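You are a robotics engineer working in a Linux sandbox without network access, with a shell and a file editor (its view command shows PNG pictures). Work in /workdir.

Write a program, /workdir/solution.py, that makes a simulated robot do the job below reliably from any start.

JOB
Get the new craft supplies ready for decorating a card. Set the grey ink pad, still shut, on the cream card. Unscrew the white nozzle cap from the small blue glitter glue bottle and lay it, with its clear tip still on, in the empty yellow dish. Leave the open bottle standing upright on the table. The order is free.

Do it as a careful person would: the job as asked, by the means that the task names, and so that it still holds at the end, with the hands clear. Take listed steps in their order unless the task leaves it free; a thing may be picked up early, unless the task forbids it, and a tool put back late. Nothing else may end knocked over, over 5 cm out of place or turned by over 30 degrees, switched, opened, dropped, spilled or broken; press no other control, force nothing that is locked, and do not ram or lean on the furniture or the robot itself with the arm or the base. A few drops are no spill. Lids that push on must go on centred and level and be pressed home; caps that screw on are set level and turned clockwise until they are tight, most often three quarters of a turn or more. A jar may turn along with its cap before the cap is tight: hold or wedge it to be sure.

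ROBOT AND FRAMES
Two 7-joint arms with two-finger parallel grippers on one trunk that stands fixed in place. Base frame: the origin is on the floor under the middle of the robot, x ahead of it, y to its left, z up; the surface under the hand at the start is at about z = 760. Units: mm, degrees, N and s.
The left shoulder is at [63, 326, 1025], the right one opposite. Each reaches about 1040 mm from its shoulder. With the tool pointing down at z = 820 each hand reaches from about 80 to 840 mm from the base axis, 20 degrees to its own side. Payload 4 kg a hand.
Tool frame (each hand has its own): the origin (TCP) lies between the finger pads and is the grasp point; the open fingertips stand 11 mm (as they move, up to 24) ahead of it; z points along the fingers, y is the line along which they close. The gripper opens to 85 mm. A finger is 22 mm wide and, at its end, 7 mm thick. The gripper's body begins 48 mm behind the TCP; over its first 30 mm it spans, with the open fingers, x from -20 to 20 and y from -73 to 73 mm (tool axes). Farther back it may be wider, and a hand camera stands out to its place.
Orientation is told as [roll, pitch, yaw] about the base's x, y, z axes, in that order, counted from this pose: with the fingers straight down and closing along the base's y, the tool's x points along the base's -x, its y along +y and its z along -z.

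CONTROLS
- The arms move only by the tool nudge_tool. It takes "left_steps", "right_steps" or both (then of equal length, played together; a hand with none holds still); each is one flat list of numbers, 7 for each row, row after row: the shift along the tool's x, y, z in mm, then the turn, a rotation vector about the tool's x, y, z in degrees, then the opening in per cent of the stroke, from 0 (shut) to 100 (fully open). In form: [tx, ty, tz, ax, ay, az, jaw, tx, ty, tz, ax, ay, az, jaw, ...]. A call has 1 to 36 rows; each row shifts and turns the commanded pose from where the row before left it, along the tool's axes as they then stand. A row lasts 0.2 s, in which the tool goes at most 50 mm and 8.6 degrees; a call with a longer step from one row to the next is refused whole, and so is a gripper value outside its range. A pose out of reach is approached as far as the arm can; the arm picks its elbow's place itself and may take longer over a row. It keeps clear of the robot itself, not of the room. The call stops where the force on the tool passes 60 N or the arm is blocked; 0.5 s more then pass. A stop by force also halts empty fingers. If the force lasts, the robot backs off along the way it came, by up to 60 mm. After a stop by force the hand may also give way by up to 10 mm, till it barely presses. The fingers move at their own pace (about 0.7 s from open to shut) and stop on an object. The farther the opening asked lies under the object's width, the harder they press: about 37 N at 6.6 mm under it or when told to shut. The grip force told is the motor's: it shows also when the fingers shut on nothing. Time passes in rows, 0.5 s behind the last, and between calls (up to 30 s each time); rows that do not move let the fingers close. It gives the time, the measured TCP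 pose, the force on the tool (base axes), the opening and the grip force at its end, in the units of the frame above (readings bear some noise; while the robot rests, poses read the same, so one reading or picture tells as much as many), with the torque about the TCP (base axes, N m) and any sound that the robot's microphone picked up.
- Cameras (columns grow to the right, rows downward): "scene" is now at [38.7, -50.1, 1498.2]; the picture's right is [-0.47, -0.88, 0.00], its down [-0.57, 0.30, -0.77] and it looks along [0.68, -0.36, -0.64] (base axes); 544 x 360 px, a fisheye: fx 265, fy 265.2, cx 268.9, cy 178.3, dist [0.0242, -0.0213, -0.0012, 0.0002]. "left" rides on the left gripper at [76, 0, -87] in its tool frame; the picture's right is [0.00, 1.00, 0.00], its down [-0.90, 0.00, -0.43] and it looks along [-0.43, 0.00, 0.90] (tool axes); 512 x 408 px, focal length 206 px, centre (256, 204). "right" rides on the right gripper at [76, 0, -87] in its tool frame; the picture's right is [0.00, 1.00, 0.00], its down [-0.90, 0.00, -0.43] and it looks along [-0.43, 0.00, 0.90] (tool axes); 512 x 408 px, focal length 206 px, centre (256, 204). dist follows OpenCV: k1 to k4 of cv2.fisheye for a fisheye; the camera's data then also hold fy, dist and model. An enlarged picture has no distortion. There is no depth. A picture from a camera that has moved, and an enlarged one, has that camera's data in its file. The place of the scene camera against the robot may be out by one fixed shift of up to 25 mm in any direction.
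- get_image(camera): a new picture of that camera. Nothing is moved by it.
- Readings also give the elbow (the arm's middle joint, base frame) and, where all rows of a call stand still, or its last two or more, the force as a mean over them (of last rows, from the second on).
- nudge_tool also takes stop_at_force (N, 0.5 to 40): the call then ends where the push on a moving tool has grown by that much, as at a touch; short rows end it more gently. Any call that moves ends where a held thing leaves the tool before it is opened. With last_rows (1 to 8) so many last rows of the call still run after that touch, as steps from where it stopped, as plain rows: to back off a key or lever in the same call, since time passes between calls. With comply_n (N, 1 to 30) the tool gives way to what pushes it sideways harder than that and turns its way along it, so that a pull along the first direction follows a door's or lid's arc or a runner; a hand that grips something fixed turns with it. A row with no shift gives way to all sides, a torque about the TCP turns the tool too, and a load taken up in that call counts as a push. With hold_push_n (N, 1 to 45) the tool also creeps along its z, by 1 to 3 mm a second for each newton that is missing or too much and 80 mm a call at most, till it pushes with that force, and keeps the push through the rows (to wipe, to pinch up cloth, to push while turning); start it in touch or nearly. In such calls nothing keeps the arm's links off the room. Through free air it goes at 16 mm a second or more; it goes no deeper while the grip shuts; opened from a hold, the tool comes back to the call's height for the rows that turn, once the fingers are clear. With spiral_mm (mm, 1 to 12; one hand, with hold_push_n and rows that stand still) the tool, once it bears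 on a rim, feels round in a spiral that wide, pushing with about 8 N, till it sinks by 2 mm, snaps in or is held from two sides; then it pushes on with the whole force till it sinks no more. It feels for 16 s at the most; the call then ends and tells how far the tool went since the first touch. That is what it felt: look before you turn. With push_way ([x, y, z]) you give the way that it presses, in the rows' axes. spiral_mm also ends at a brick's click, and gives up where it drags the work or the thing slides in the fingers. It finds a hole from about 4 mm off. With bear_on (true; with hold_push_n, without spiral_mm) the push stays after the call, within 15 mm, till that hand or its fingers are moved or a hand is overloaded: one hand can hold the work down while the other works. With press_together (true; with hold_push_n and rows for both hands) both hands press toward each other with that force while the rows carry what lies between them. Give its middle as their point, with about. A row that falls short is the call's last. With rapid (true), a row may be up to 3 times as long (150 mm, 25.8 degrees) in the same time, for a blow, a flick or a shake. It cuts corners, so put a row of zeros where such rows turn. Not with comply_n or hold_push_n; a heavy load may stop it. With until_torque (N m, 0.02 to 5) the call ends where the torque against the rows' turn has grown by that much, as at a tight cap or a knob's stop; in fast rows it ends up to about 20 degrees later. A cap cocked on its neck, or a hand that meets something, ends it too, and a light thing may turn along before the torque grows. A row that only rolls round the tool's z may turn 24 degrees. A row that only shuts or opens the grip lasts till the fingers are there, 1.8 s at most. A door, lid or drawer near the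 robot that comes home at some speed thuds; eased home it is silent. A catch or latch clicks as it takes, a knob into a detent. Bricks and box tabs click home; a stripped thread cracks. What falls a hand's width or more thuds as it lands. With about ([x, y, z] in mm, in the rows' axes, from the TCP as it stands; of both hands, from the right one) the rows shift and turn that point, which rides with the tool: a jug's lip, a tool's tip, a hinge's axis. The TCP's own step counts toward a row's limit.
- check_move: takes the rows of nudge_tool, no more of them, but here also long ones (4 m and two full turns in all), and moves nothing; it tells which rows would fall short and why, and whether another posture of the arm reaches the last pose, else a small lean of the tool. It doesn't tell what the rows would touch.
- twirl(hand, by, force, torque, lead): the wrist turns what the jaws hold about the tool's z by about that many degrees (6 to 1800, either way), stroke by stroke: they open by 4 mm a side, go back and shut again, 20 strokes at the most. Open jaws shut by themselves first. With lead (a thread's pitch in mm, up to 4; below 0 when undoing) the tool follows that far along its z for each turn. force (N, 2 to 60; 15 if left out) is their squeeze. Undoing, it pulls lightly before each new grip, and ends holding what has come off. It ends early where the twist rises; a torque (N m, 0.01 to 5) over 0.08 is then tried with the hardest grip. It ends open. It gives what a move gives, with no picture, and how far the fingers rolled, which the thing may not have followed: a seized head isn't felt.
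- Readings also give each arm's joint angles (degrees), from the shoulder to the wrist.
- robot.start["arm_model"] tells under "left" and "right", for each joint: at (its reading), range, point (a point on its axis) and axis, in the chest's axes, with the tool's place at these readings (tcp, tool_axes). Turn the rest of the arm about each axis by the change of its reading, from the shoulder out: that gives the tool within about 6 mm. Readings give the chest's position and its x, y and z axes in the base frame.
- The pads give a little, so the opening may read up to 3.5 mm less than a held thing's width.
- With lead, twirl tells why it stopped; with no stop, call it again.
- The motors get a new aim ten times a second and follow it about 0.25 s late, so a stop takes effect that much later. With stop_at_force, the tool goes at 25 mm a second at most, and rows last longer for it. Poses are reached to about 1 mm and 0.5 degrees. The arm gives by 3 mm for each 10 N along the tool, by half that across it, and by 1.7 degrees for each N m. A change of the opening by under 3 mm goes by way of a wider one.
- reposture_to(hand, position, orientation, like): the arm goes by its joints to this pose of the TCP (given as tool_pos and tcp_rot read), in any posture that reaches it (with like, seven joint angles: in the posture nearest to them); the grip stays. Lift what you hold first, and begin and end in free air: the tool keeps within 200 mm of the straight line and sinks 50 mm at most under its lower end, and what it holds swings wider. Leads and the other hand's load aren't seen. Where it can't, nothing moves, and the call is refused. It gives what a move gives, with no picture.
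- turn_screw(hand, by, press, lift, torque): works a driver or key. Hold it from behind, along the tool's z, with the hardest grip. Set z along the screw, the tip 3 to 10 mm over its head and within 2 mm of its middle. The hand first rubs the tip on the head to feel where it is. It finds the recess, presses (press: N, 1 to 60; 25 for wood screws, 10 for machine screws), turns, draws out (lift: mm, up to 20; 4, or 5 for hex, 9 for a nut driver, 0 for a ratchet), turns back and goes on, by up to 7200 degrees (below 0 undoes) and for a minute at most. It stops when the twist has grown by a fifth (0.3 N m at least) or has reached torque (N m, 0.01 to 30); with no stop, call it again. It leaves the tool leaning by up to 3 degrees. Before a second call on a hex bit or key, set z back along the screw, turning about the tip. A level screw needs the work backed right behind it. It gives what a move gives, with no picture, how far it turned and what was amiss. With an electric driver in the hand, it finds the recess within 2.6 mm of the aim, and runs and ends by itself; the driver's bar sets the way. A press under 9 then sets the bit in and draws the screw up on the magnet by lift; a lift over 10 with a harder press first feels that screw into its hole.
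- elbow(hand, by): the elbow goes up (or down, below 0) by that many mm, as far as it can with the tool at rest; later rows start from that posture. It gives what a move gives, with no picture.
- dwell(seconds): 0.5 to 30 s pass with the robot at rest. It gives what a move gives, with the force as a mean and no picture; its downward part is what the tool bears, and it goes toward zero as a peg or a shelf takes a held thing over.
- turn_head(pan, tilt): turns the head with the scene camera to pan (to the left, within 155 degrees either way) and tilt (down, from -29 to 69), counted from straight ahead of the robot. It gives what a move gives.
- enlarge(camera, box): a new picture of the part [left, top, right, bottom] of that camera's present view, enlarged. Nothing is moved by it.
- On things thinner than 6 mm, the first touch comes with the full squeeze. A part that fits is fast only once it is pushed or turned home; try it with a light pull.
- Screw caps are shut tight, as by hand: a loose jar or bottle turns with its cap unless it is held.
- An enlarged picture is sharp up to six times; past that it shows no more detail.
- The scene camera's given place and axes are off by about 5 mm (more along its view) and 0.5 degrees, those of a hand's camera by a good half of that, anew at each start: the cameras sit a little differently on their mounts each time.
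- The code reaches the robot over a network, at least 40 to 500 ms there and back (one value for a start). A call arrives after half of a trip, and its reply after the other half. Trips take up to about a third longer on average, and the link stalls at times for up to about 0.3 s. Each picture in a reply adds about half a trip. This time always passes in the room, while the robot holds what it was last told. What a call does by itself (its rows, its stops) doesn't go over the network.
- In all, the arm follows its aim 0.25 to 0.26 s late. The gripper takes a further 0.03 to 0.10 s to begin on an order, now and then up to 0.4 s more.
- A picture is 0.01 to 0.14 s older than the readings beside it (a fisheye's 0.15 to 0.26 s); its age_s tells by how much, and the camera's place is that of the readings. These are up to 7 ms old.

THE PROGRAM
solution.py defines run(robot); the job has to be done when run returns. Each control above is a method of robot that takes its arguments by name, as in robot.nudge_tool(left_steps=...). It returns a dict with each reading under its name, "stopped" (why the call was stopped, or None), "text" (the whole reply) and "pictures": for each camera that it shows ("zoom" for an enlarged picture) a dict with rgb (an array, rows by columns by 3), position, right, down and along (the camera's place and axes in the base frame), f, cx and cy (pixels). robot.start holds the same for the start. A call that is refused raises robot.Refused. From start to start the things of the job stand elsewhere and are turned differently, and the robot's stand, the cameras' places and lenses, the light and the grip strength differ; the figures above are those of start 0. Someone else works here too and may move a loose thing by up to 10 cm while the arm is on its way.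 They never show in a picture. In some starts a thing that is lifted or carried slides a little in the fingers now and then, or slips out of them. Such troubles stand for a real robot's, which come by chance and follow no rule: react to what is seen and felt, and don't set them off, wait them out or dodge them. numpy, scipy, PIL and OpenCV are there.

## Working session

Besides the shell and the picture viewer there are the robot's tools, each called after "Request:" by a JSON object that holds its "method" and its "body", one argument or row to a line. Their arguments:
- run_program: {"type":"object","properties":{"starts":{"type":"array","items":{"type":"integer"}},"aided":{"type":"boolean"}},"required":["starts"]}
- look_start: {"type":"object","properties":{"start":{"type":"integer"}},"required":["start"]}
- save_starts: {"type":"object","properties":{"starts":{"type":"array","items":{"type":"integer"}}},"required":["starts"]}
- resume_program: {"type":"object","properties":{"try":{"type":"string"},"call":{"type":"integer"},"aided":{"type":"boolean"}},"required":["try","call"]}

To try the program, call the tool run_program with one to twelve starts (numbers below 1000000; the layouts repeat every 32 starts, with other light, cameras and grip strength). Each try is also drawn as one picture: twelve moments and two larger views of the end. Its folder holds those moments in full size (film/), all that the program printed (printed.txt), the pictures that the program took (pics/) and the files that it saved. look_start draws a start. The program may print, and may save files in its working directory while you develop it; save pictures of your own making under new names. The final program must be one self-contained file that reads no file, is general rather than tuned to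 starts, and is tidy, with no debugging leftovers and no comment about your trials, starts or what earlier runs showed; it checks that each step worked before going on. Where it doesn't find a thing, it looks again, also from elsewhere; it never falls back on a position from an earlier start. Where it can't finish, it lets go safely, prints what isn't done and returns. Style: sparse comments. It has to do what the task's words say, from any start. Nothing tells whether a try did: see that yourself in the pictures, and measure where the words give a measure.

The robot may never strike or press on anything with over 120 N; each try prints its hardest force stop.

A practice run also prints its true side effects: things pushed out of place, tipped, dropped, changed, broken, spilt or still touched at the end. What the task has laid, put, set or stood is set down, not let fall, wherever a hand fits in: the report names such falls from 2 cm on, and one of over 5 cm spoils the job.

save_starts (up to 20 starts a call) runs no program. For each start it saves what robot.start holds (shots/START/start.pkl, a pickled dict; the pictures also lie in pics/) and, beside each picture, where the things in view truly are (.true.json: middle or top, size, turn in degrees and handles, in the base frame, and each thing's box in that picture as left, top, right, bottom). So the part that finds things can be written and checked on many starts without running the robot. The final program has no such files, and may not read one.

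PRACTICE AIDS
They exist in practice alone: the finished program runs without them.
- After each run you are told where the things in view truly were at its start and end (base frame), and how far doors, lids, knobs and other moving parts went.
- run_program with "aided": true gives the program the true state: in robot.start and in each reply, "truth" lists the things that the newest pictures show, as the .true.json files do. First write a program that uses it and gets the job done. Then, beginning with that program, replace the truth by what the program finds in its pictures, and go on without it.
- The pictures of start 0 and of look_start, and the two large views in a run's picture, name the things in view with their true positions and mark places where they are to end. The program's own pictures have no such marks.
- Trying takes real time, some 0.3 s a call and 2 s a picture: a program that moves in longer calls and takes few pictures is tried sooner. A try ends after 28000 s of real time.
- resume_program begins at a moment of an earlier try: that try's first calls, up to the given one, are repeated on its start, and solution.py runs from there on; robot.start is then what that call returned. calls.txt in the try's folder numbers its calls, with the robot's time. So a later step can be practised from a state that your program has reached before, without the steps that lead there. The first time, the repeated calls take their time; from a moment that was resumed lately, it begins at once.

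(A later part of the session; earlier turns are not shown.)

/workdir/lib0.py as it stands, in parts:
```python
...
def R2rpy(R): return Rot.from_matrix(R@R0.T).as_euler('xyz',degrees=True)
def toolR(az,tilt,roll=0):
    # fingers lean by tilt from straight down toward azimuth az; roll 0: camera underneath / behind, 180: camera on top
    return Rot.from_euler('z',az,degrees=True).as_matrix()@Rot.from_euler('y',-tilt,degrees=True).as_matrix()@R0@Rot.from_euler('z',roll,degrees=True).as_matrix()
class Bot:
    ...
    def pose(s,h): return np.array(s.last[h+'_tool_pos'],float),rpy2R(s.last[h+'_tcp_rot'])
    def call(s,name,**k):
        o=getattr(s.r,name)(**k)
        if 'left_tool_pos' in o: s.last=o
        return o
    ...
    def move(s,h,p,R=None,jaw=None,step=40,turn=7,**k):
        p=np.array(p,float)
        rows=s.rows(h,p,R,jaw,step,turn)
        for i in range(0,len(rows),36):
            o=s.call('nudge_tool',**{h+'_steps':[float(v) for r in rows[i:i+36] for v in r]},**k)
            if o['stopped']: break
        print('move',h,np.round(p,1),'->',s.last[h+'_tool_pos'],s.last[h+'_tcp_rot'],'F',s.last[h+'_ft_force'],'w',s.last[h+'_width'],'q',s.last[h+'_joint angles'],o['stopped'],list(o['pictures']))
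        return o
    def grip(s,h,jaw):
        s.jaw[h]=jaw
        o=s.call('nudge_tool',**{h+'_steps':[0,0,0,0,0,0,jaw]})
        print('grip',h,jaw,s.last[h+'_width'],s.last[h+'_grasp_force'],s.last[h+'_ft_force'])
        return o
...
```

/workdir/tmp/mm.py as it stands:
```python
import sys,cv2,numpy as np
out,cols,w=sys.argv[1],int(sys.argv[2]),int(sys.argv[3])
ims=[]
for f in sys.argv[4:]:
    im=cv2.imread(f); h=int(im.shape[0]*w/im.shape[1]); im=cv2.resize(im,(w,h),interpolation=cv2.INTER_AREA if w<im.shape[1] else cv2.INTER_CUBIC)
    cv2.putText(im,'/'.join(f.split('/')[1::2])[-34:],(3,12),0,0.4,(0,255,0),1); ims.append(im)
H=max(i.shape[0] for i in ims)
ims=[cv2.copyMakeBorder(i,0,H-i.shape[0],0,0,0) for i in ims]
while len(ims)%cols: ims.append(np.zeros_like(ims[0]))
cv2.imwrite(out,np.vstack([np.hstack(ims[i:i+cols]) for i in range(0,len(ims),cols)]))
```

View /workdir/tmp/a.png

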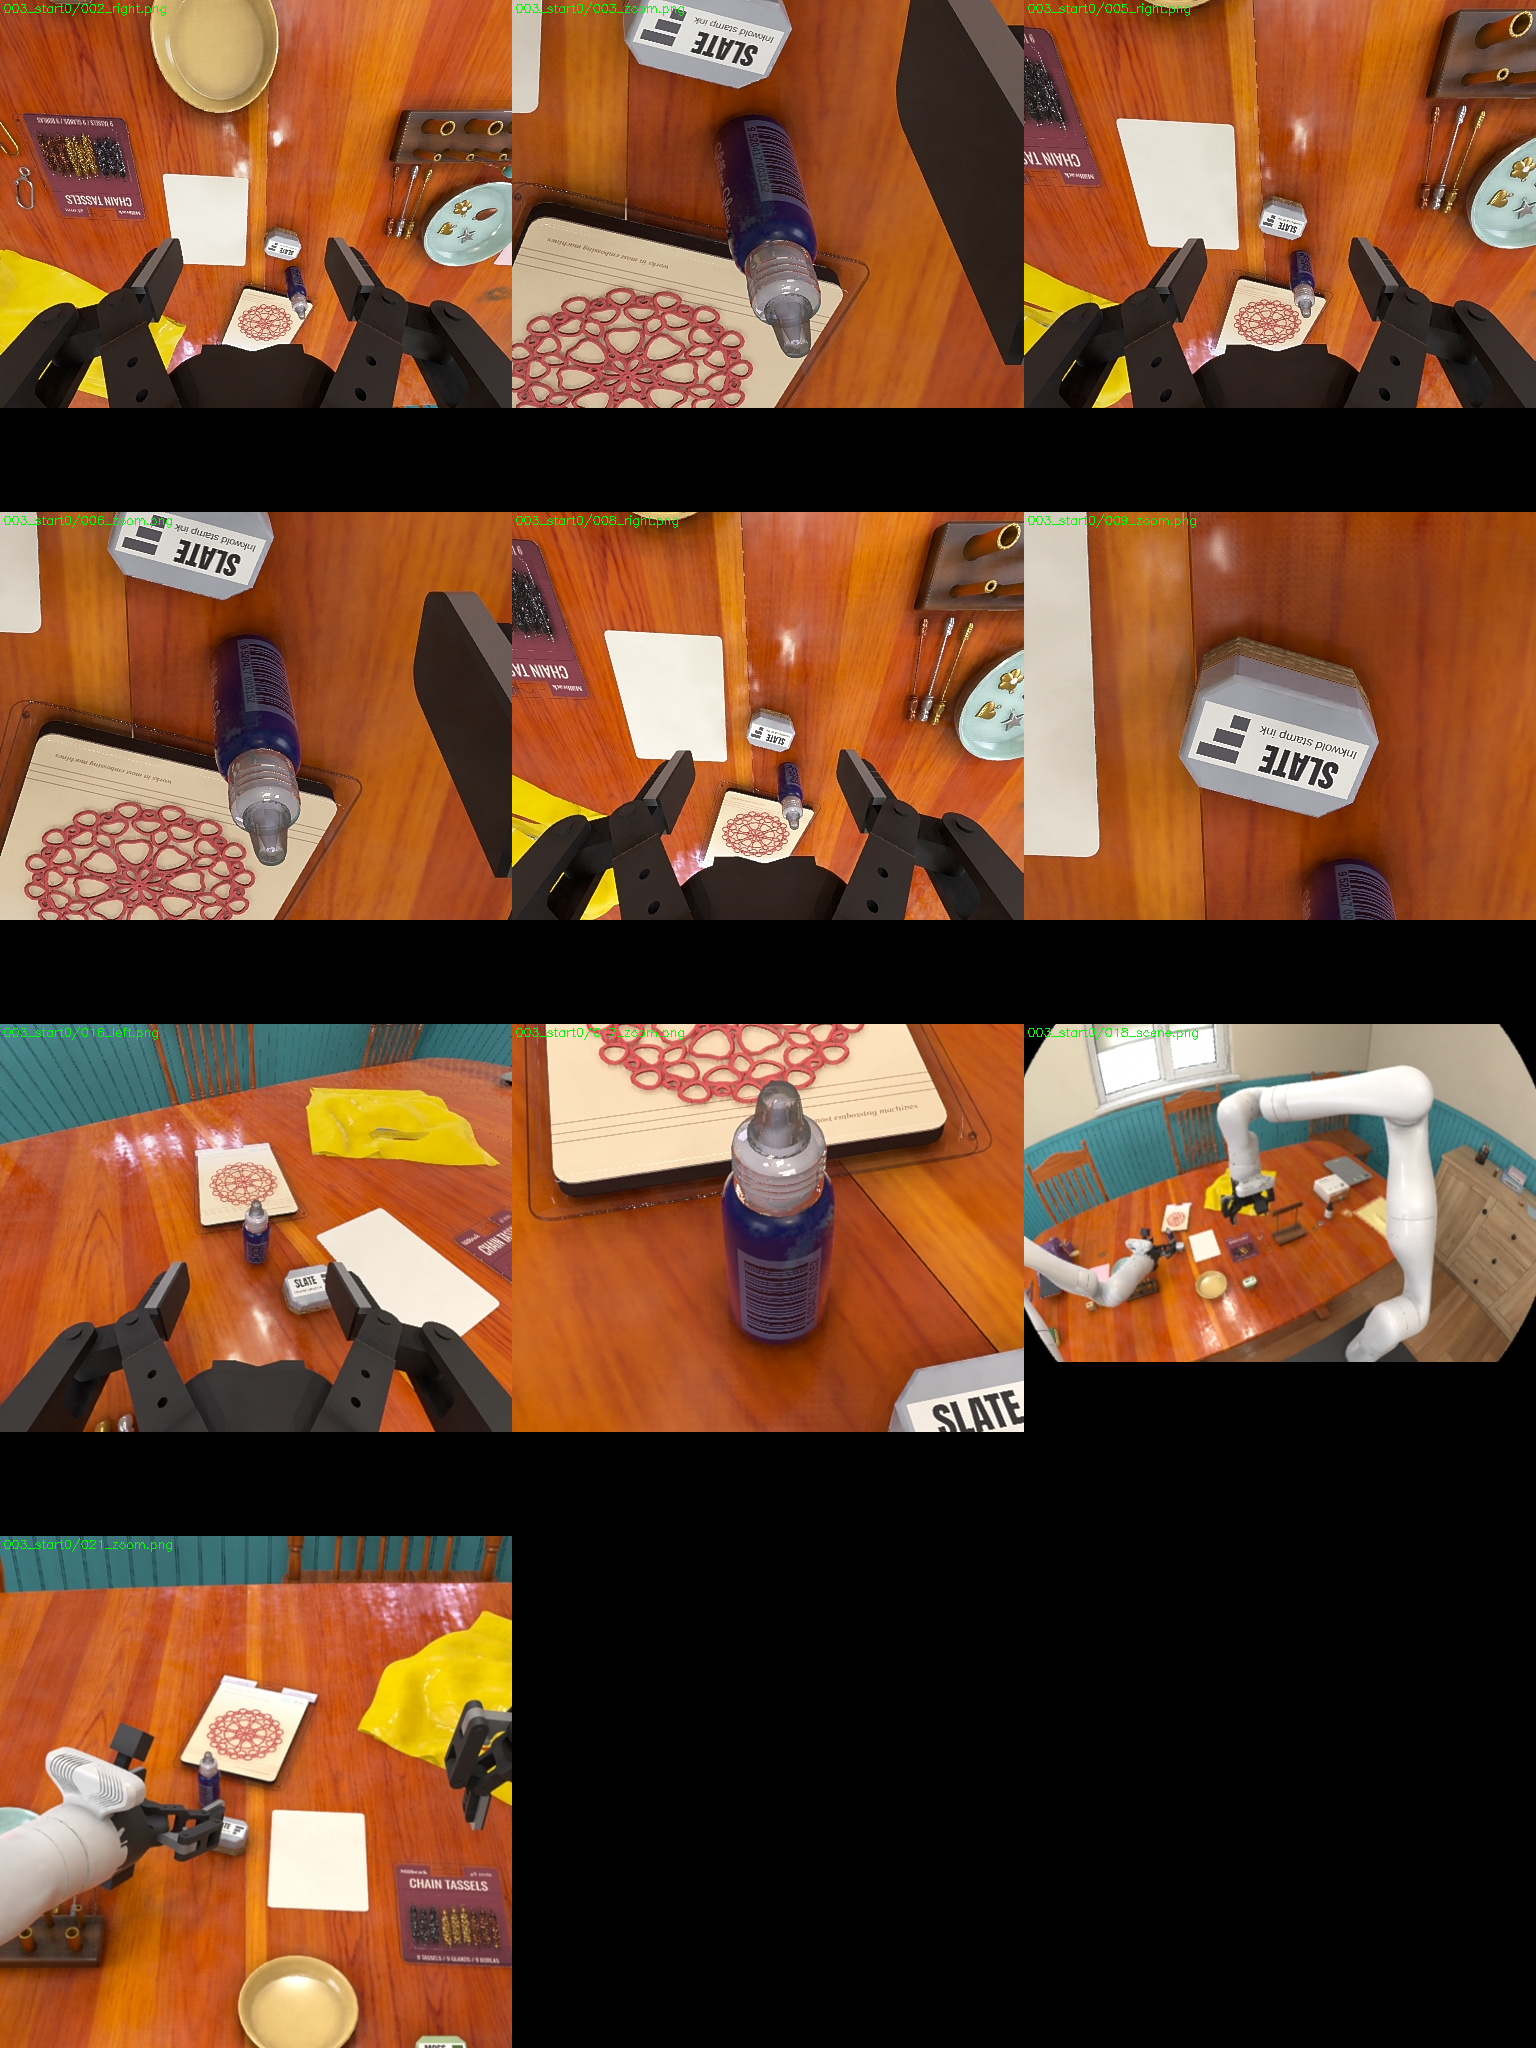

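```bash
cd /workdir; cat > kin.py <<'E'
import numpy as np,pickle
from scipy.spatial.transform import Rotation as Rot
from scipy.optimize import least_squares
from lib0 import *
class Arm:
    def __init__(s,start,h):
        m=start['arm_model'][h]; s.at=np.array(m['at']); s.rng=np.array(m['range']); s.pt=np.array(m['point'])+start['chest position']; s.ax=np.array(m['axis']); s.ax/=np.linalg.norm(s.ax,axis=1)[:,None]
        s.tcp=np.array(m['tcp'])+start['chest position']; s.R=np.array(m['tool_axes']).T
    def fk(s,q,pts=False):
        R=np.eye(3);t=np.zeros(3);P=[]
        for i in range(7):
            P.append(R@s.pt[i]+t)
            Q=Rot.from_rotvec(s.ax[i]*np.radians(q[i]-s.at[i])).as_matrix()
            t=t+R@(s.pt[i]-Q@s.pt[i]);R=R@Q
        return (R@s.tcp+t,R@s.R,P) if pts else (R@s.tcp+t,R@s.R)
    def ik(s,p,R,q0,w=0.02):
        def f(q):
            a,B=s.fk(q); return np.r_[a-p,Rot.from_matrix(B@R.T).as_rotvec()*300,w*(q-q0)]
        r=least_squares(f,np.clip(q0,s.rng[:,0]+1.1,s.rng[:,1]-1.1),bounds=(s.rng[:,0]+1,s.rng[:,1]-1))
        return r.x,np.linalg.norm(r.fun[:6])
if __name__=='__main__':
    np.set_printoptions(precision=0,suppress=True,linewidth=160)
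    d=pickle.load(open('shots/0/start.pkl','rb'))
    A=Arm(d,'right');L=Arm(d,'left')
    print(L.fk([164.7, -65.0, 139.6, 116.8, 5.0, -50.6, 39.6])[0])
    rng=np.random.default_rng(0)
    for az in (10,35,60):
        R=toolR(az,72,180);p=np.array([739,52,790.])
        S=[]
        for k in range(25):
            q,e=A.ik(p,R,rng.uniform(A.rng[:,0],A.rng[:,1])*.8)
            if e<1:
                P=A.fk(q,True)[2]
                if P[3][2]>1100: S.append((P[3][2],q,P[3]))
        print(az)
        for z,q,el in sorted(S,key=lambda a:-a[0])[:7]: print('  ',q,el)
    for B in [(689,2),(739,52),(739,2),(789,102),(789,52)]:
        for tilt in (0,5,10,15,20):
            az=np.degrees(np.arctan2(B[1]-326,B[0]-63))
            q,e=L.ik(np.array([*B,829.]),toolR(az,tilt),L.at)
            print(B,tilt,q,round(e,1))
    for s in range(0,32,2):
        d=pickle.load(open(f'shots/{s}/start.pkl','rb')); print(d['left_joint angles'],d['right_joint angles'],d['left_tcp_rot'],d['right_tcp_rot'])
E
python3 kin.py
```

```text
[685.  83. 826.]
10
   [ 39.  69.  -2.  89. -36. -54.  15.] [ 369.  -88. 1177.]
   [  46.   69.    9.   89.  142.   49. -174.] [ 336.  -50. 1175.]
   [  46.   69.   10.   89.  142.   49. -174.] [ 335.  -49. 1175.]
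   [-149.  -70.  170.   90.  -32.  -58.   21.] [ 388. -111. 1173.]
   [ 33.  70. -12.  89. -34. -59.  23.] [ 395. -121. 1171.]
   [-152.  -70.  164.   90.  149.   60. -155.] [ 402. -130. 1167.]
   [  30.   71.  -17.   89.  147.   61. -153.] [ 407. -138. 1165.]
35
   [ 25.  68.  -1.  94.  11. -54.  -3.] [ 414. -168. 1184.]
   [ 22.  68.  -5.  94.  11. -53.   2.] [ 423. -186. 1183.]
   [ 18.  69. -12.  94.  10. -52.   8.] [ 433. -211. 1179.]
   [-173.  -71.  155.   95.   12.  -51.   21.] [ 452. -261. 1161.]
   [  1.  78. -40.  93.   7. -49.  40.] [ 470. -326. 1119.]
   [  0.  79. -42.  93.   7. -49.  42.] [ 472. -334. 1112.]
60
   [-174.  -71.  172.   81. -116.   51.  158.] [ 454. -268. 1161.]
   [-174.  -71.  171.   81.   64.  -50.  -22.] [ 454. -270. 1160.]
   [-174.  -71.  171.   81.   64.  -50.  -22.] [ 454. -270. 1160.]
   [-174.  -71.  171.   81. -116.   50.  158.] [ 454. -270. 1160.]
   [  19.   71.   11.   81. -126.   61.  150.] [ 438. -202. 1160.]
   [  22.   71.   15.   81. -128.   63.  148.] [ 434. -188. 1157.]
   [ -4.  76. -31.  80.  69. -34. -11.] [ 467. -362. 1127.]
(689, 2) 0 [174. -79.  93.  64.  79.  82. 149.] 74.3
(689, 2) 5 [174. -79.  93.  66.  82.  80. 147.] 58.5
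(689, 2) 10 [174. -79.  93.  69.  85.  78. 144.] 43.1
(689, 2) 15 [174. -79.  92.  71.  88.  75. 141.] 28.3
(689, 2) 20 [174. -80.  92.  74.  93.  74. 138.] 14.2
(739, 52) 0 [174. -80.  93.  55.  80.  84. 153.] 66.5
(739, 52) 5 [174. -80.  93.  57.  82.  82. 151.] 49.9
(739, 52) 10 [174. -80.  93.  59.  85.  80. 149.] 33.7
(739, 52) 15 [174. -80.  93.  61.  88.  77. 146.] 17.9
(739, 52) 20 [174. -80.  93.  64.  92.  75. 143.] 2.7
(739, 2) 0 [174. -80.  93.  59.  80.  80. 153.] 93.7
(739, 2) 5 [174. -80.  93.  61.  82.  78. 151.] 77.3
(739, 2) 10 [174. -80.  93.  63.  85.  75. 149.] 61.2
(739, 2) 15 [174. -80.  93.  65.  89.  73. 146.] 45.6
(739, 2) 20 [174. -81.  93.  67.  92.  71. 143.] 30.6
(789, 102) 0 [174. -81.  93.  45.  81.  85. 158.] 66.9
(789, 102) 5 [174. -81.  93.  47.  83.  83. 157.] 49.7
(789, 102) 10 [174. -81.  93.  48.  85.  80. 155.] 32.6
(789, 102) 15 [174. -81.  93.  50.  88.  78. 152.] 15.9
(789, 102) 20 [174. -79.  98.  53.  86.  73. 150.] 0.1
(789, 52) 0 [174. -81.  93.  50.  81.  81. 157.] 90.2
(789, 52) 5 [174. -81.  93.  52.  83.  79. 155.] 73.1
(789, 52) 10 [174. -81.  93.  53.  85.  77. 153.] 56.4
(789, 52) 15 [174. -81.  93.  55.  88.  74. 151.] 40.0
(789, 52) 20 [174. -81.  93.  57.  92.  72. 148.] 24.0
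[140.6, -44.4, 83.6, 85.5, 44.6, 97.6, 127.9] [-13.4, 32.7, -51.0, 82.9, 25.6, 76.5, 140.9] [0.0, -0.1, 0.1] [0.0, 0.0, 0.0]
[-20.9, 26.1, -46.6, 91.7, 19.8, 70.8, 150.6] [-12.8, 29.4, -46.8, 82.3, 21.5, 77.5, 145.1] [0.0, 0.0, 0.0] [0.0, 0.0, 0.0]
[-35.8, 32.6, -70.5, 91.9, 31.3, 78.0, 141.3] [2.5, 33.1, -35.3, 75.8, 19.0, 77.0, 142.4] [0.0, -0.1, 0.0] [-0.1, 0.0, 0.0]
[7.9, 20.0, -29.9, 80.0, 9.9, 82.6, 142.4] [-24.8, 29.4, -55.7, 90.6, 25.1, 73.3, 145.2] [0.0, 0.0, 0.0] [0.0, -0.1, -0.1]
[-31.7, 27.0, -60.0, 91.1, 24.0, 75.8, 148.5] [-12.2, 16.0, -46.1, 85.1, 11.5, 83.8, 146.0] [0.1, 0.0, 0.0] [0.0, 0.0, 0.0]
[-21.6, 26.4, -49.1, 89.6, 20.5, 73.5, 149.6] [1.5, 32.9, -36.2, 76.1, 19.2, 76.9, 142.5] [0.0, 0.0, 0.0] [0.0, 0.0, 0.0]
[30.7, 26.4, 53.6, 84.6, -21.4, 79.6, -156.1] [5.4, 20.2, -33.3, 79.9, 11.0, 83.1, 141.6] [0.0, -0.1, 0.0] [0.0, 0.0, 0.0]
[-13.8, 31.2, -50.8, 81.3, 24.2, 78.7, 142.4] [-1.4, 30.6, -37.2, 75.6, 18.2, 79.7, 144.8] [0.0, 0.0, 0.0] [0.0, 0.0, 0.0]
[-9.4, 28.0, -40.6, 83.0, 18.4, 75.7, 147.6] [-23.5, 31.3, -64.0, 78.5, 27.9, 86.9, 141.6] [0.0, -0.1, 0.0] [0.0, -0.1, -0.1]
[-32.5, 30.2, -63.4, 93.0, 27.9, 74.3, 144.4] [-18.4, 31.8, -58.8, 78.5, 26.9, 84.3, 141.0] [0.0, 0.0, 0.0] [0.0, -0.1, -0.1]
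[-23.2, 30.9, -39.6, 82.3, 19.9, 73.9, 162.1] [-13.6, 15.8, -47.3, 85.2, 11.6, 83.9, 146.1] [0.0, 0.0, 0.0] [0.1, -0.1, 0.0]
[6.6, 18.8, -29.5, 81.2, 9.2, 82.4, 144.0] [-40.7, 28.9, -77.0, 81.4, 28.1, 91.3, 146.2] [0.0, 0.0, 0.0] [0.0, -0.1, 0.0]
[-26.0, 41.1, -73.5, 87.2, 39.6, 81.3, 130.4] [4.7, 18.5, -32.1, 78.6, 9.8, 85.6, 143.7] [0.0, 0.0, 0.0] [0.0, 0.0, 0.0]
[-8.7, 22.8, -31.1, 86.8, 12.0, 73.7, 156.3] [5.4, 21.7, -35.1, 80.4, 12.4, 81.7, 139.6] [0.0, 0.0, 0.0] [0.0, 0.0, 0.0]
[56.7, 20.8, 75.1, 87.0, -20.1, 87.5, -161.7] [-1.9, 31.4, -38.8, 76.0, 19.4, 79.2, 143.6] [0.0, -0.1, 0.0] [0.0, 0.0, 0.0]
[-42.4, 25.5, -71.3, 86.2, 24.1, 85.5, 150.9] [-7.2, 18.2, -44.2, 83.1, 12.7, 83.7, 143.0] [0.0, -0.1, 0.0] [0.0, 0.0, 0.0]
```

```bash
cd /workdir; cat > tmp/k2.py <<'E'
import sys;sys.path.insert(0,'.')
from kin import *
np.set_printoptions(precision=0,suppress=True,linewidth=160)
d=pickle.load(open('shots/2/start.pkl','rb'))
L=Arm(d,'left');A=Arm(d,'right')
for B in [(689,2),(739,52),(739,2),(789,102),(789,52),(850,0)]:
    out=[]
    for tilt in (0,5,10,15,20,25,30):
        az=np.degrees(np.arctan2(B[1]-326,B[0]-63))
        q,e=L.ik(np.array([*B,829.]),toolR(az,tilt),L.at)
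        out.append(f'{tilt}:{q[3]:.0f}/{e:.0f}')
    print(B,out,q)
print([ (s,pickle.load(open(f'shots/{s}/start.pkl','rb'))['left_joint angles'][0],pickle.load(open(f'shots/{s}/start.pkl','rb'))['right_joint angles'][0]) for s in range(32)])
E
python3 tmp/k2.py
cat lib0.py > solution.py; cat >> solution.py <<'E'
def show(o,names=('ink','glue','cap','card')):
    for t in o.get('truth',[]) if isinstance(o.get('truth'),list) else []:
        if any(n in t['name'] for n in names): print('   T',{k:v for k,v in t.items() if k!='box'})
def run(robot):
    b=Bot(robot)
    print(type(robot.start['truth']), str(robot.start['truth'])[:200])
    B=np.array([739,52,787.]); P=np.array([680,33,769.]); C=np.array([659,-60,761.])
    b.move('right',[450,-300,1000],toolR(0,0))
    o=b.call('reposture_to',hand='left',position=[520,150,1000],orientation=[0,0,0],like=[-20,30,-30,85,15,70,150]);print(o['text'][:400])
    R=toolR(-18,10)
    b.move('left',P+[0,0,15]-R[:,2]*70,R,jaw=75)
    o=robot.get_image(camera='left');show(o)
    b.move('left',P+[0,0,17],R,step=15,stop_at_force=8)
    o=robot.get_image(camera='left')
    b.grip('left',30)
    o=robot.get_image(camera='left')
    b.move('left',P+[0,0,47],R,step=15)
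    o=robot.get_image(camera='left');show(o)
    b.move('left',[C[0],C[1],P[2]+47],R,step=20)
    b.move('left',[C[0],C[1],P[2]+10],R,step=5,stop_at_force=4)
    b.grip('left',70)
    b.move('left',[C[0]-20,C[1]+10,900],R)
    o=robot.get_image(camera='left');show(o)
    b.move('left',[560,250,1000],toolR(0,0))
    R=toolR(15,72,180)
    o=b.call('reposture_to',hand='right',position=list(B-R[:,2]*100+[0,0,100]),orientation=list(R2rpy(R)),like=[25,60,0,100,0,-55,0]);print(o['text'][400:])
    b.move('right',B-R[:,2]*70,R,jaw=65)
    o=robot.get_image(camera='right');show(o)
    b.move('right',B-R[:,2]*10+[0,0,-3],R,step=10,stop_at_force=8)
    o=robot.get_image(camera='right');show(o)
    b.grip('right',10)
    o=robot.get_image(camera='right');show(o)
    b.call('turn_head',pan=5,tilt=45)
    robot.enlarge(camera='scene',box=[215,130,325,220])
E
```

```text
(689, 2) ['0:24/0', '5:39/0', '10:50/0', '15:59/0', '20:67/0', '25:75/0', '30:81/0'] [ 12.  53. -28.  81.  51.  27. 142.]
(739, 52) ['0:8/7', '5:26/0', '10:41/0', '15:51/0', '20:60/0', '25:68/0', '30:75/0'] [  8.  55. -29.  75.  48.  30. 146.]
(739, 2) ['0:7/21', '5:9/2', '10:30/0', '15:44/0', '20:54/0', '25:62/0', '30:70/0'] [ 11.  58. -31.  70.  48.  33. 148.]
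(789, 102) ['0:7/27', '5:8/9', '10:24/0', '15:39/0', '20:50/0', '25:59/0', '30:67/0'] [  4.  59. -30.  67.  45.  34. 150.]
(789, 52) ['0:7/39', '5:7/20', '10:9/2', '15:31/0', '20:44/0', '25:54/0', '30:62/0'] [  8.  61. -31.  62.  45.  36. 153.]
(850, 0) ['0:5/91', '5:5/72', '10:6/53', '15:6/35', '20:7/16', '25:13/0', '30:32/0'] [ 15.  73. -33.  32.  39.  50. 167.]
[(0, 140.6, -13.4), (1, 137.5, 20.6), (2, -20.9, -12.8), (3, -7.2, 6.9), (4, -35.8, 2.5), (5, -2.2, -15.9), (6, 7.9, -24.8), (7, -11.7, -15.2), (8, -31.7, -12.2), (9, -11.7, 3.1), (10, -21.6, 1.5), (11, -25.9, -2.6), (12, 30.7, 5.4), (13, 30.0, -7.4), (14, -13.8, -1.4), (15, 37.6, 2.0), (16, -9.4, -23.5), (17, -31.3, -16.2), (18, -32.5, -18.4), (19, -11.4, 13.5), (20, -23.2, -13.6), (21, -1.4, -24.8), (22, 6.6, -40.7), (23, 28.9, -1.3), (24, -26.0, 4.7), (25, 22.8, -7.2), (26, -8.7, 5.4), (27, -17.3, -2.3), (28, 56.7, -1.9), (29, -5.4, -23.0), (30, -42.4, -7.2), (31, 133.8, 6.9)]
```

Request:
{"method": "run_program", "body": {
  "starts": [0],
  "aided": true
}}

```text
start 0: the program ran to its end; ended at 46 s after 25 calls; force stops 0; side effects: glitter glue is still touched; picture: runs/004_start0/film.png
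truly, at the start (base frame, mm): ink pad middle [680.0, 33.0, 769.0], turned -108.0 degrees; card blank middle [659.0, -60.0, 760.0], turned -93.0 degrees; glitter glue bottle middle [739.0, 52.0, 787.0], turned -32.0 degrees; sorting dish top [476.0, -32.0, 764.0], turned 132.0 degrees; ink pad lid middle [430.0, -150.0, 777.0], turned -90.0 degrees; tassel pack lid middle [572.0, -187.0, 769.0], turned to -0.0 degrees (shut 0.0, open 168.0); tassel chain middle [555.0, -204.0, 764.0], turned to 0.0 degrees (shut 0.0, open 75.0); tassel chain middle [555.0, -176.0, 764.0], turned to 0.0 degrees (shut 0.0, open 75.0); tassel chain middle [558.0, -195.0, 764.0], turned to 0.0 degrees (shut 0.0, open 75.0); tassel chain middle [556.0, -213.0, 764.0], turned to 0.0 degrees (shut 0.0, open 75.0); tassel chain middle [553.0, -222.0, 764.0], turned to 0.0 degrees (shut 0.0, open 75.0); tassel chain middle [557.0, -156.0, 764.0], turned to 0.0 degrees (shut 0.0, open 75.0); tassel chain middle [573.0, -204.0, 764.0], turned to 0.0 degrees (shut 0.0, open 75.0); tassel chain middle [574.0, -177.0, 764.0], turned to 0.0 degrees (shut 0.0, open 75.0); tassel chain middle [576.0, -186.0, 764.0], turned to 0.0 degrees (shut 0.0, open 75.0); tassel chain middle [577.0, -195.0, 764.0], turned to 0.0 degrees (shut 0.0, open 75.0)
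truly, at the end (base frame, mm): ink pad middle [660.0, -60.0, 770.0], turned -108.0 degrees; card blank middle [659.0, -60.0, 760.0], turned -93.0 degrees; glitter glue bottle middle [739.0, 51.0, 788.0], turned -33.0 degrees; sorting dish top [476.0, -32.0, 764.0], turned 132.0 degrees; nozzle cap middle [739.0, 51.0, 819.0], turned -33.0 degrees; tip cap middle [739.0, 51.0, 827.0], turned -33.0 degrees; doily stencil middle [837.0, 15.0, 771.0], turned -108.0 degrees; doily pack lid middle [846.0, 12.0, 772.0], turned to -0.0 degrees (shut 0.0, open 168.0); foam backing pad middle [846.0, 13.0, 767.0], turned -108.0 degrees; doily pack middle [854.0, 11.0, 762.0], turned -108.0 degrees; ink pad lid middle [660.0, -60.0, 778.0], turned -108.0 degrees; stick pin blank middle [631.0, 165.0, 763.0], turned -81.0 degrees; stick pin blank middle [631.0, 182.0, 763.0], turned -87.0 degrees; stick pin blank middle [635.0, 196.0, 763.0], turned -90.0 degrees; beaded stick pin middle [567.0, 227.0, 812.0], turned -90.0 degrees; beaded stick pin middle [568.0, 197.0, 812.0], turned -90.0 degrees
truly, parts that move: tassel pack lid turns from 0 (shut) to 168 (open) degrees: -0 at the start, -0 to -0 on the way, -0 at the end; tassel chain turns from 0 (shut) to 75 (open) degrees: 0 at the start, 0 to 0 on the way, 0 at the end; tassel chain turns from 0 (shut) to 75 (open) degrees: 0 at the start, 0 to 0 on the way, 0 at the end; tassel chain turns from 0 (shut) to 75 (open) degrees: 0 at the start, 0 to 0 on the way, 0 at the end; tassel chain turns from 0 (shut) to 75 (open) degrees: 0 at the start, 0 to 0 on the way, 0 at the end; tassel chain turns from 0 (shut) to 75 (open) degrees: 0 at the start, 0 to 0 on the way, 0 at the end; tassel chain turns from 0 (shut) to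 75 (open) degrees: 0 at the start, 0 to 0 on the way, 0 at the end; tassel chain turns from 0 (shut) to 75 (open) degrees: 0 at the start, 0 to 0 on the way, 0 at the end
: 'glitter glue bottle', 'centre': [739.0, 52.0, 787.0], 'size': [24.0, 24.0, 55.0], 'yaw': -32.0, 'tilt': 0, 'foot_top_z': [760.0, 815.0]}
   T {'name': 'nozzle cap', 'centre': [739.0, 52.0, 819.0], 'size': [19.0, 18.0, 23.0], 'yaw': -32.0, 'tilt': 0, 'foot_top_z': [807.0, 830.0]}
   T {'name': 'tip cap', 'centre': [739.0, 52.0, 827.0], 'size': [12.0, 10.0, 12.0], 'yaw': -32.0, 'tilt': 0, 'foot_top_z': [821.0, 833.0]}
   T {'name': 'ink pad lid', 'centre': [660.0, -60.0, 778.0], 'size': [42.0, 30.0, 12.0], 'yaw': -108.0, 'tilt': 0, 'foot_top_z': [772.0, 784.0]}
move right [729.8  49.5 787.1] -> [730.5, 48.9, 787.7] [0.6, 72.0, -164.7] F [0.1, 0.8, 0.1] w 55.2 q [45.5, 68.5, 11.5, 93.5, -27.7, -50.8, -1.1] None []
   T {'name': 'ink pad', 'centre': [660.0, -60.0, 770.0], 'size': [42.0, 30.0, 18.0], 'yaw': -108.0, 'tilt': 0, 'foot_top_z': [761.0, 778.0]}
   T {'name': 'card blank', 'centre': [659.0, -60.0, 760.0], 'size': [98.0, 130.0, 1.0], 'yaw': -93.0, 'tilt': 0, 'foot_top_z': [760.0, 761.0]}
   T {'name': 'glitter glue bottle', 'centre': [739.0, 52.0, 787.0], 'size': [24.0, 24.0, 55.0], 'yaw': -32.0, 'tilt': 0, 'foot_top_z': [760.0, 815.0]}
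   T {'name': 'nozzle cap', 'centre': [739.0, 52.0, 819.0], 'size': [19.0, 18.0, 23.0], 'yaw': -32.0, 'tilt': 0, 'foot_top_z': [807.0, 830.0]}
   T {'name': 'tip cap', 'centre': [739.0, 52.0, 827.0], 'size': [12.0, 10.0, 12.0], 'yaw': -32.0, 'tilt': 0, 'foot_top_z': [821.0, 833.0]}
   T {'name': 'ink pad lid', 'centre': [660.0, -60.0, 778.0], 'size': [42.0, 30.0, 12.0], 'yaw': -108.0, 'tilt': 0, 'foot_top_z': [772.0, 784.0]}
grip right 10 24.1 35.8 [0.1, -0.2, -0.5]
   T {'name': 'ink pad', 'centre': [660.0, -60.0, 770.0], 'size': [42.0, 30.0, 18.0], 'yaw': -108.0, 'tilt': 0, 'foot_top_z': [761.0, 778.0]}
   T {'name': 'card blank', 'centre': [659.0, -60.0, 760.0], 'size': [98.0, 130.0, 1.0], 'yaw': -93.0, 'tilt': 0, 'foot_top_z': [760.0, 761.0]}
   T {'name': 'glitter glue bottle', 'centre': [739.0, 51.0, 788.0], 'size': [24.0, 24.0, 55.0], 'yaw': -33.0, 'tilt': 0, 'foot_top_z': [760.0, 815.0]}
   T {'name': 'nozzle cap', 'centre': [739.0, 51.0, 819.0], 'size': [19.0, 18.0, 23.0], 'yaw': -33.0, 'tilt': 0, 'foot_top_z': [807.0, 830.0]}
   T {'name': 'tip cap', 'centre': [739.0, 51.0, 827.0], 'size': [12.0, 10.0, 12.0], 'yaw': -33.0, 'tilt': 0, 'foot_top_z': [821.0, 833.0]}
   T {'name': 'ink pad lid', 'centre': [660.0, -60.0, 778.0], 'size': [42.0, 30.0, 12.0], 'yaw': -108.0, 'tilt': 0, 'foot_top_z': [772.0, 784.0]}
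```

```bash
cd /workdir; grep -v "^   T" runs/004_start0/printed.txt | cut -c1-220 | grep -E "move|grip|joint|class"; python3 tmp/mm.py tmp/a.png 4 400 $(ls runs/004_start0/pics/*.png | grep -v 000_)
```

```text
<class 'list'> [{'name': 'ink pad', 'centre': [680.0, 33.0, 769.0], 'size': [42.0, 30.0, 18.0], 'yaw': -108.0, 'tilt': 0, 'foot_top_z': [760.0, 777.0]}, {'name': 'card blank', 'centre': [659.0, -60.0, 760.0], 'size'
move right [ 450. -300. 1000.] -> [449.0, -300.7, 999.8] [0.1, -0.2, 0.0] F [-0.2, -0.8, -0.8] w 85.1 q [-36.4, 22.5, -55.9, 98.2, 19.7, 69.7, 155.6] None []
left_joint angles: [-5.2, 34.8, -46.8, 78.0, 25.2, 77.9, 138.3]
move left [668.4  36.8 852.9] -> [668.1, 36.7, 852.4] [-0.1, -10.0, -18.0] F [-0.9, -0.1, -0.2] w 64.4 q [9.8, 58.8, -41.3, 59.9, 41.5, 64.1, 149.6] None []
move left [680.  33. 786.] -> [679.6, 33.4, 786.6] [-0.1, -9.9, -18.0] F [0.9, 0.1, -0.1] w 64.4 q [10.8, 64.6, -39.0, 59.4, 43.6, 58.7, 148.8] None []
grip left 30 42.1 36.9 [-0.5, 0.1, -0.1]
move left [680.  33. 816.] -> [680.7, 33.4, 815.9] [-0.1, -10.0, -18.0] F [-0.8, -0.7, 0.0] w 42.1 q [10.7, 62.6, -39.9, 58.0, 42.4, 61.7, 150.0] None []
move left [659. -60. 816.] -> [658.7, -59.5, 814.7] [0.0, -10.0, -18.0] F [-0.3, 0.1, 0.5] w 42.1 q [21.7, 66.1, -38.4, 48.2, 41.9, 66.4, 145.6] None []
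move left [659. -60. 779.] -> [659.7, -60.3, 788.0] [0.0, -10.0, -18.0] F [-0.4, 0.8, 0.5] w 42.1 q [21.7, 67.9, -37.6, 49.1, 42.5, 63.7, 145.0] stopped in row 8 (left hand): the force on the tool changed by as much as w
grip left 70 60.1 0.1 [-0.5, 0.4, -0.8]
move left [639. -50. 900.] -> [636.9, -49.5, 899.5] [-0.1, -10.0, -18.0] F [0.3, -1.2, 0.8] w 60.1 q [20.6, 57.9, -39.9, 50.5, 39.0, 72.2, 145.9] None []
move left [ 560.  250. 1000.] -> [560.3, 249.7, 1000.4] [0.1, -0.2, 0.2] F [0.6, 0.2, 0.4] w 60.1 q [-15.4, 35.6, -44.4, 75.5, 24.7, 78.4, 151.5] None []
right_joint angles: [50.9, 47.3, 11.9, 113.8, -30.1, -50.5, 2.2]
move right [674.7  34.8 808.6] -> [675.2, 34.8, 808.4] [-0.8, 72.3, -166.0] F [0.5, 1.3, 0.2] w 55.2 q [48.3, 64.1, 10.5, 105.2, -28.4, -58.1, -3.5] None []
move right [729.8  49.5 787.1] -> [730.5, 48.9, 787.7] [0.6, 72.0, -164.7] F [0.1, 0.8, 0.1] w 55.2 q [45.5, 68.5, 11.5, 93.5, -27.7, -50.8, -1.1] None []
grip right 10 24.1 35.8 [0.1, -0.2, -0.5]
```

View /workdir/tmp/a.png

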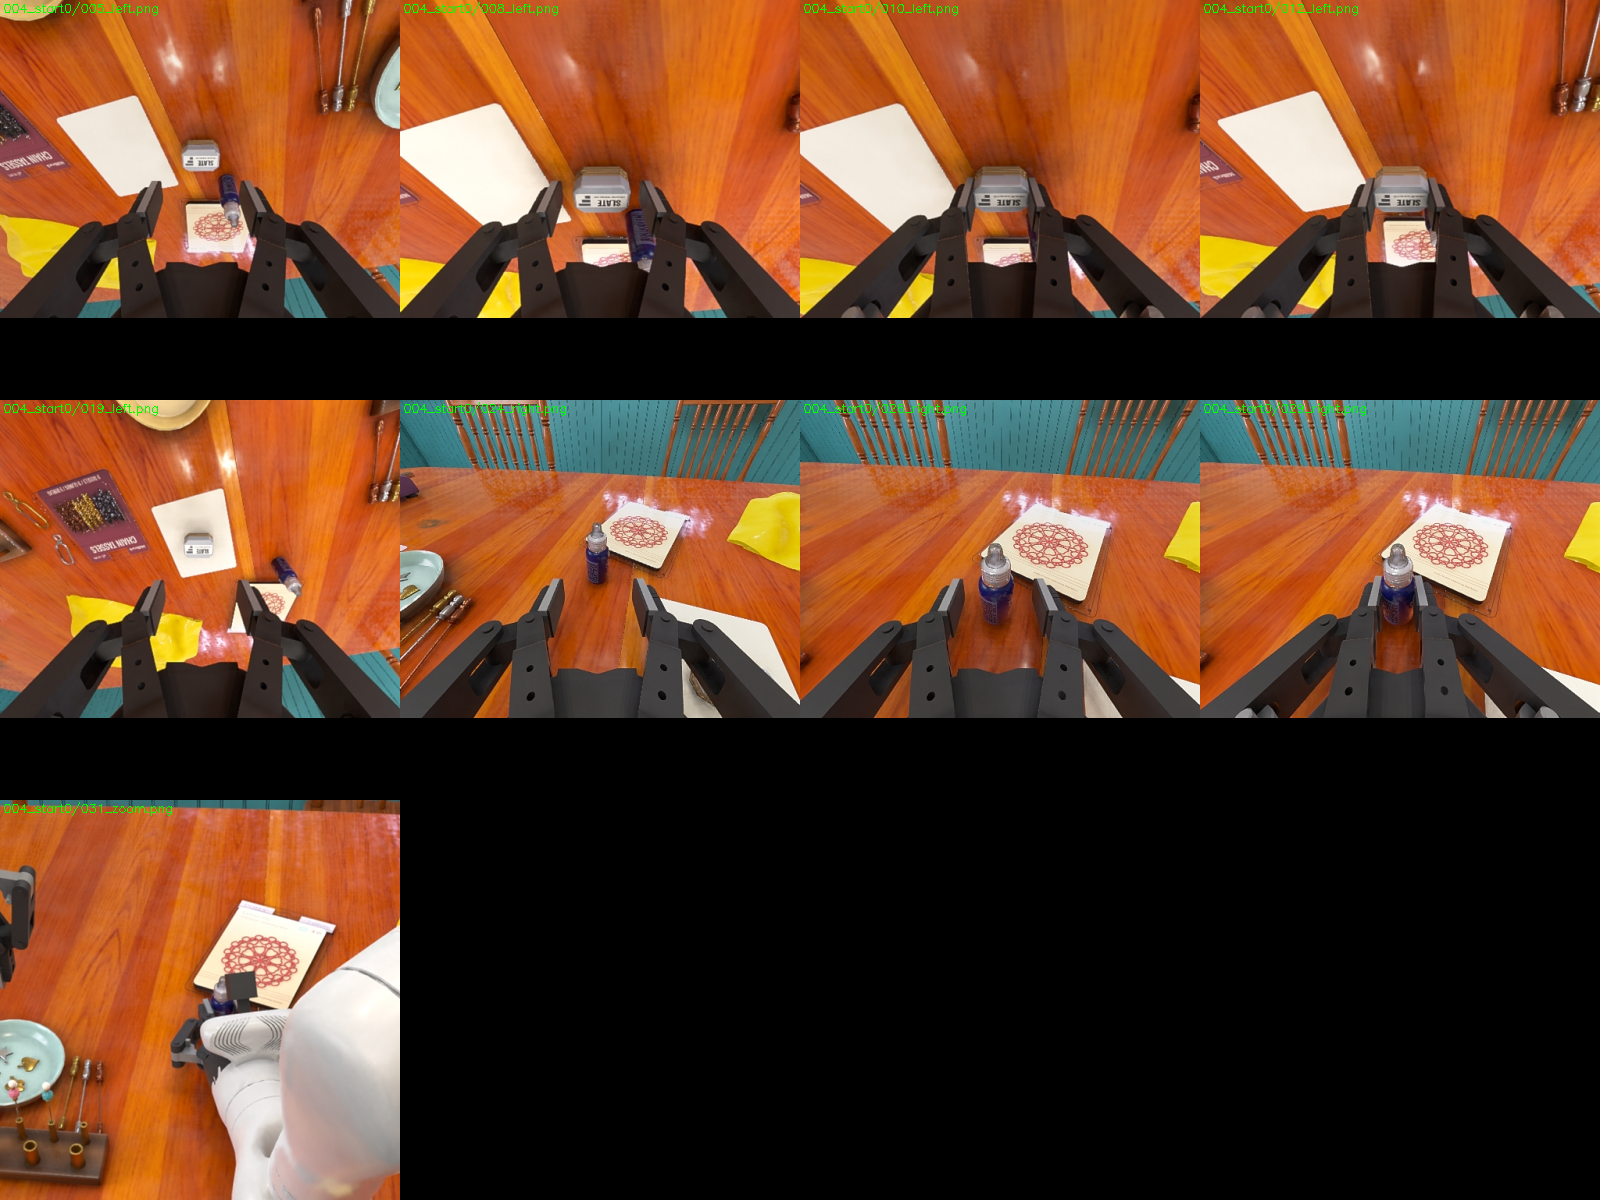

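```bash
cd /workdir; cat >> lib0.py <<'E'
def show(o,names=('glue','cap')):
    for t in o.get('truth',[]):
        if any(n in t['name'] for n in names): print('   T',t['name'],t.get('centre'),t.get('yaw'),t.get('tilt'),t.get('foot_top_z'))
E
cat lib0.py > solution.py; cat >> solution.py <<'E'
def run(robot):
    b=Bot(robot); b.jaw['right']=10; b.jaw['left']=50
    p,R=b.pose('right')
    b.move('right',p+[0,0,3],R)
    b.move('right',p+[-60,20,3],R,step=10)
    b.move('right',p+[-60,20,-3],R,step=2,stop_at_force=3)
    o=robot.get_image(camera='right');show(o)
    B=np.array([t['centre'] for t in o['truth'] if t['name']=='nozzle cap'][0])
    R=toolR(15,0,179)
    o=b.call('reposture_to',hand='left',position=[B[0],B[1]+50,980],orientation=list(R2rpy(R)),like=[-5,45,-40,60,25,80,-40]);print(o['text'][:400])
    b.move('left',[B[0],B[1],900],R)
    o=robot.get_image(camera='left');show(o)
    print(robot.check_move(left_steps=[0,0,68,0,0,0,40]+[0,0,0,0,0,-15,40]*12)['text'])
    print(robot.check_move(left_steps=[0,0,68,0,0,0,40]+[0,0,0,0,0,15,40]*12)['text'])
    b.move('left',[B[0],B[1],832],R,step=10,stop_at_force=6)
    o=robot.get_image(camera='left');show(o)
    o=robot.get_image(camera='right');show(o)
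    b.call('turn_head',pan=5,tilt=45)
    robot.enlarge(camera='scene',box=[215,130,325,220])
E
tail -5 runs/004_start0/calls.txt
```

```text
21 42.4 s get_image
22 43.8 s nudge_tool
23 44.0 s get_image
24 45.7 s turn_head
25 45.8 s enlarge
```

Request:
{"method": "resume_program", "body": {
  "try": "runs/004_start0",
  "call": 23,
  "aided": true
}}

```text
start 0: the program ran to its end; ended at 67 s after 14 calls; force stops 0; side effects: glitter glue is still touched; picture: runs/005_start0/film.png
truly, at the start (base frame, mm): ink pad middle [680.0, 33.0, 769.0], turned -108.0 degrees; card blank middle [659.0, -60.0, 760.0], turned -93.0 degrees; glitter glue bottle middle [739.0, 52.0, 787.0], turned -32.0 degrees; sorting dish top [476.0, -32.0, 764.0], turned 132.0 degrees; ink pad lid middle [430.0, -150.0, 777.0], turned -90.0 degrees; tassel pack lid middle [572.0, -187.0, 769.0], turned to -0.0 degrees (shut 0.0, open 168.0); tassel chain middle [555.0, -204.0, 764.0], turned to 0.0 degrees (shut 0.0, open 75.0); tassel chain middle [555.0, -176.0, 764.0], turned to 0.0 degrees (shut 0.0, open 75.0); tassel chain middle [558.0, -195.0, 764.0], turned to 0.0 degrees (shut 0.0, open 75.0); tassel chain middle [556.0, -213.0, 764.0], turned to 0.0 degrees (shut 0.0, open 75.0); tassel chain middle [553.0, -222.0, 764.0], turned to 0.0 degrees (shut 0.0, open 75.0); tassel chain middle [557.0, -156.0, 764.0], turned to 0.0 degrees (shut 0.0, open 75.0); tassel chain middle [573.0, -204.0, 764.0], turned to 0.0 degrees (shut 0.0, open 75.0); tassel chain middle [574.0, -177.0, 764.0], turned to 0.0 degrees (shut 0.0, open 75.0); tassel chain middle [576.0, -186.0, 764.0], turned to 0.0 degrees (shut 0.0, open 75.0); tassel chain middle [577.0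, -195.0, 764.0], turned to 0.0 degrees (shut 0.0, open 75.0)
truly, at the end (base frame, mm): ink pad middle [660.0, -60.0, 770.0], turned -108.0 degrees; card blank middle [659.0, -60.0, 760.0], turned -93.0 degrees; glitter glue bottle middle [679.0, 71.0, 788.0], turned -33.0 degrees; tip cap middle [679.0, 71.0, 827.0], turned -33.0 degrees; nozzle cap middle [679.0, 71.0, 819.0], turned -33.0 degrees; stick pin blank middle [631.0, 165.0, 763.0], turned -81.0 degrees; stick pin blank middle [631.0, 182.0, 763.0], turned -87.0 degrees; pin clutch middle [590.0, 159.0, 763.0], turned -81.0 degrees; stick pin blank middle [635.0, 196.0, 763.0], turned -90.0 degrees; ink pad lid middle [660.0, -60.0, 778.0], turned -108.0 degrees; pin clutch middle [589.0, 180.0, 763.0], turned -87.0 degrees; pin clutch middle [593.0, 196.0, 763.0], turned -90.0 degrees; beaded stick pin middle [568.0, 197.0, 812.0], turned -90.0 degrees; heart charm middle [665.0, 244.0, 765.0], turned 29.0 degrees; doily stencil middle [837.0, 15.0, 771.0], turned -108.0 degrees; doily pack lid middle [846.0, 12.0, 772.0], turned to -0.0 degrees (shut 0.0, open 168.0)
truly, parts that move: tassel pack lid turns from 0 (shut) to 168 (open) degrees: -0 at the start, -0 to -0 on the way, -0 at the end; tassel chain turns from 0 (shut) to 75 (open) degrees: 0 at the start, 0 to 0 on the way, 0 at the end; tassel chain turns from 0 (shut) to 75 (open) degrees: 0 at the start, 0 to 0 on the way, 0 at the end; tassel chain turns from 0 (shut) to 75 (open) degrees: 0 at the start, 0 to 0 on the way, 0 at the end; tassel chain turns from 0 (shut) to 75 (open) degrees: 0 at the start, 0 to 0 on the way, 0 at the end; tassel chain turns from 0 (shut) to 75 (open) degrees: 0 at the start, 0 to 0 on the way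, 0 at the end; tassel chain turns from 0 (shut) to 75 (open) degrees: 0 at the start, 0 to 0 on the way, 0 at the end; tassel chain turns from 0 (shut) to 75 (open) degrees: 0 at the start, 0 to 0 on the way, 0 at the end
move right [730.2  49.1 790.9] -> [730.0, 49.2, 791.3] [0.5, 72.0, -164.8] F [-0.6, 0.2, -0.6] w 24.4 q [45.5, 68.0, 11.6, 93.7, -27.7, -50.6, -1.0] None []
move right [670.2  69.1 790.9] -> [669.3, 69.1, 789.9] [0.5, 72.0, -164.8] F [0.3, 0.0, -0.6] w 24.4 q [51.7, 66.9, 10.2, 100.3, -33.8, -55.9, -0.4] None []
move right [670.2  69.1 784.9] -> [671.3, 69.0, 788.0] [0.5, 72.0, -164.8] F [-0.4, 0.5, 0.9] w 24.4 q [51.5, 67.2, 10.2, 99.9, -33.6, -55.8, -0.5] stopped in row 3 (right hand): the force on the tool changed by as much as was asked; the commanded pose now lies on the row's line, as far along as the tool got []
   T glitter glue bottle [680.0, 72.0, 787.0] -33.0 0 [760.0, 815.0]
   T nozzle cap [680.0, 72.0, 819.0] -33.0 0 [807.0, 830.0]
   T tip cap [680.0, 72.0, 827.0] -33.0 0 [821.0, 833.0]
time: 59.4
left_tool_pos: [680.0, 122.5, 979.8]
left_tcp_rot: [-0.2, -0.1, -164.2]
left_ft_force: [0.8, 0.9, -0.9]
left_wrist_torque: [-0.01, 0.04, 0.02]
left_width: 59.8
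left_grasp_force: 0.0
left_joint angles: [15.1, 54.8, -13.3, 32.2, 11.0, 93.8, -38.0]
left_elbow: [392.9, 247.8, 1268.9]
right_tool_pos: [669.9, 68.9, 788.0]
right_tcp_rot: [0.5, 72.0, -164.8]
right_ft_force: [0.2, -0.5, -1.0]
ri
move left [680.  72. 900.] -> [680.4, 70.8, 900.4] [-0.1, 0.1, -164.1] F [-0.8, 0.2, 0.0] w 42.5 q [18.5, 59.6, -14.8, 36.9, 13.0, 84.4, -43.4] None []
   T glitter glue bottle [679.0, 71.0, 788.0] -33.0 0 [760.0, 815.0]
   T nozzle cap [679.0, 71.0, 819.0] -33.0 0 [807.0, 830.0]
   T tip cap [679.0, 71.0, 827.0] -33.0 0 [821.0, 833.0]
left hand would fall short: row 12, 13 (row 12: the arm would meet the other arm; short by 0.0 mm and 7.0 degrees; another posture of the arm reaches the last pose)
every row is in reach
move left [680.  72. 832.] -> [680.6, 71.4, 831.6] [0.2, -0.2, -163.8] F [0.3, -1.0, -1.0] w 42.5 q [17.8, 62.3, -14.3, 43.9, 12.8, 74.9, -44.2] None []
   T glitter glue bottle [679.0, 71.0, 788.0] -33.0 0 [760.0, 815.0]
   T tip cap [679.0, 71.0, 827.0] -33.0 0 [821.0, 833.0]
   T nozzle cap [679.0, 71.0, 819.0] -33.0 0 [807.0, 830.0]
   T glitter glue bottle [679.0, 71.0, 788.0] -33.0 0 [760.0, 815.0]
   T tip cap [679.0, 71.0, 827.0] -33.0 0 [821.0, 833.0]
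   T nozzle cap [679.0, 71.0, 819.0] -33.0 0 [807.0, 830.0]
```

```bash
cd /workdir; python3 tmp/mm.py tmp/a.png 3 512 $(ls runs/005_start0/pics/*.png | tail -4) runs/005_start0/film/$(ls runs/005_start0/film | tail -1); ls runs/005_start0/film; tail -5 runs/005_start0/calls.txt
cat lib0.py > solution.py; cat >> solution.py <<'E'
def run(robot):
    b=Bot(robot); b.jaw['right']=10; b.jaw['left']=50
    for k in range(8):
        o=b.call('twirl',hand='left',by=-120,force=30,lead=-2.5)
        print(o['stopped'],[l for l in o['text'].split('\n') if not any(w in l for w in ('chest','elbow','head'))])
        o=robot.get_image(camera='right');show(o)
        if b.last['left_grasp_force']>5: break
    p,R=b.pose('left');b.jaw['left']=10
    b.move('left',p+[0,0,30],R,step=10)
    o=robot.get_image(camera='right');show(o)
    o=robot.get_image(camera='left');show(o)
E
```

```text
00_0s.png
01_9s.png
02_15s.png
03_21s.png
04_26s.png
05_37s.png
06_37s.png
07_42s.png
08_49s.png
09_59s.png
10_65s.png
11_67s.png
33 64.8 s nudge_tool
34 65.1 s get_image
35 65.3 s get_image
36 67.0 s turn_head
37 67.2 s enlarge
```

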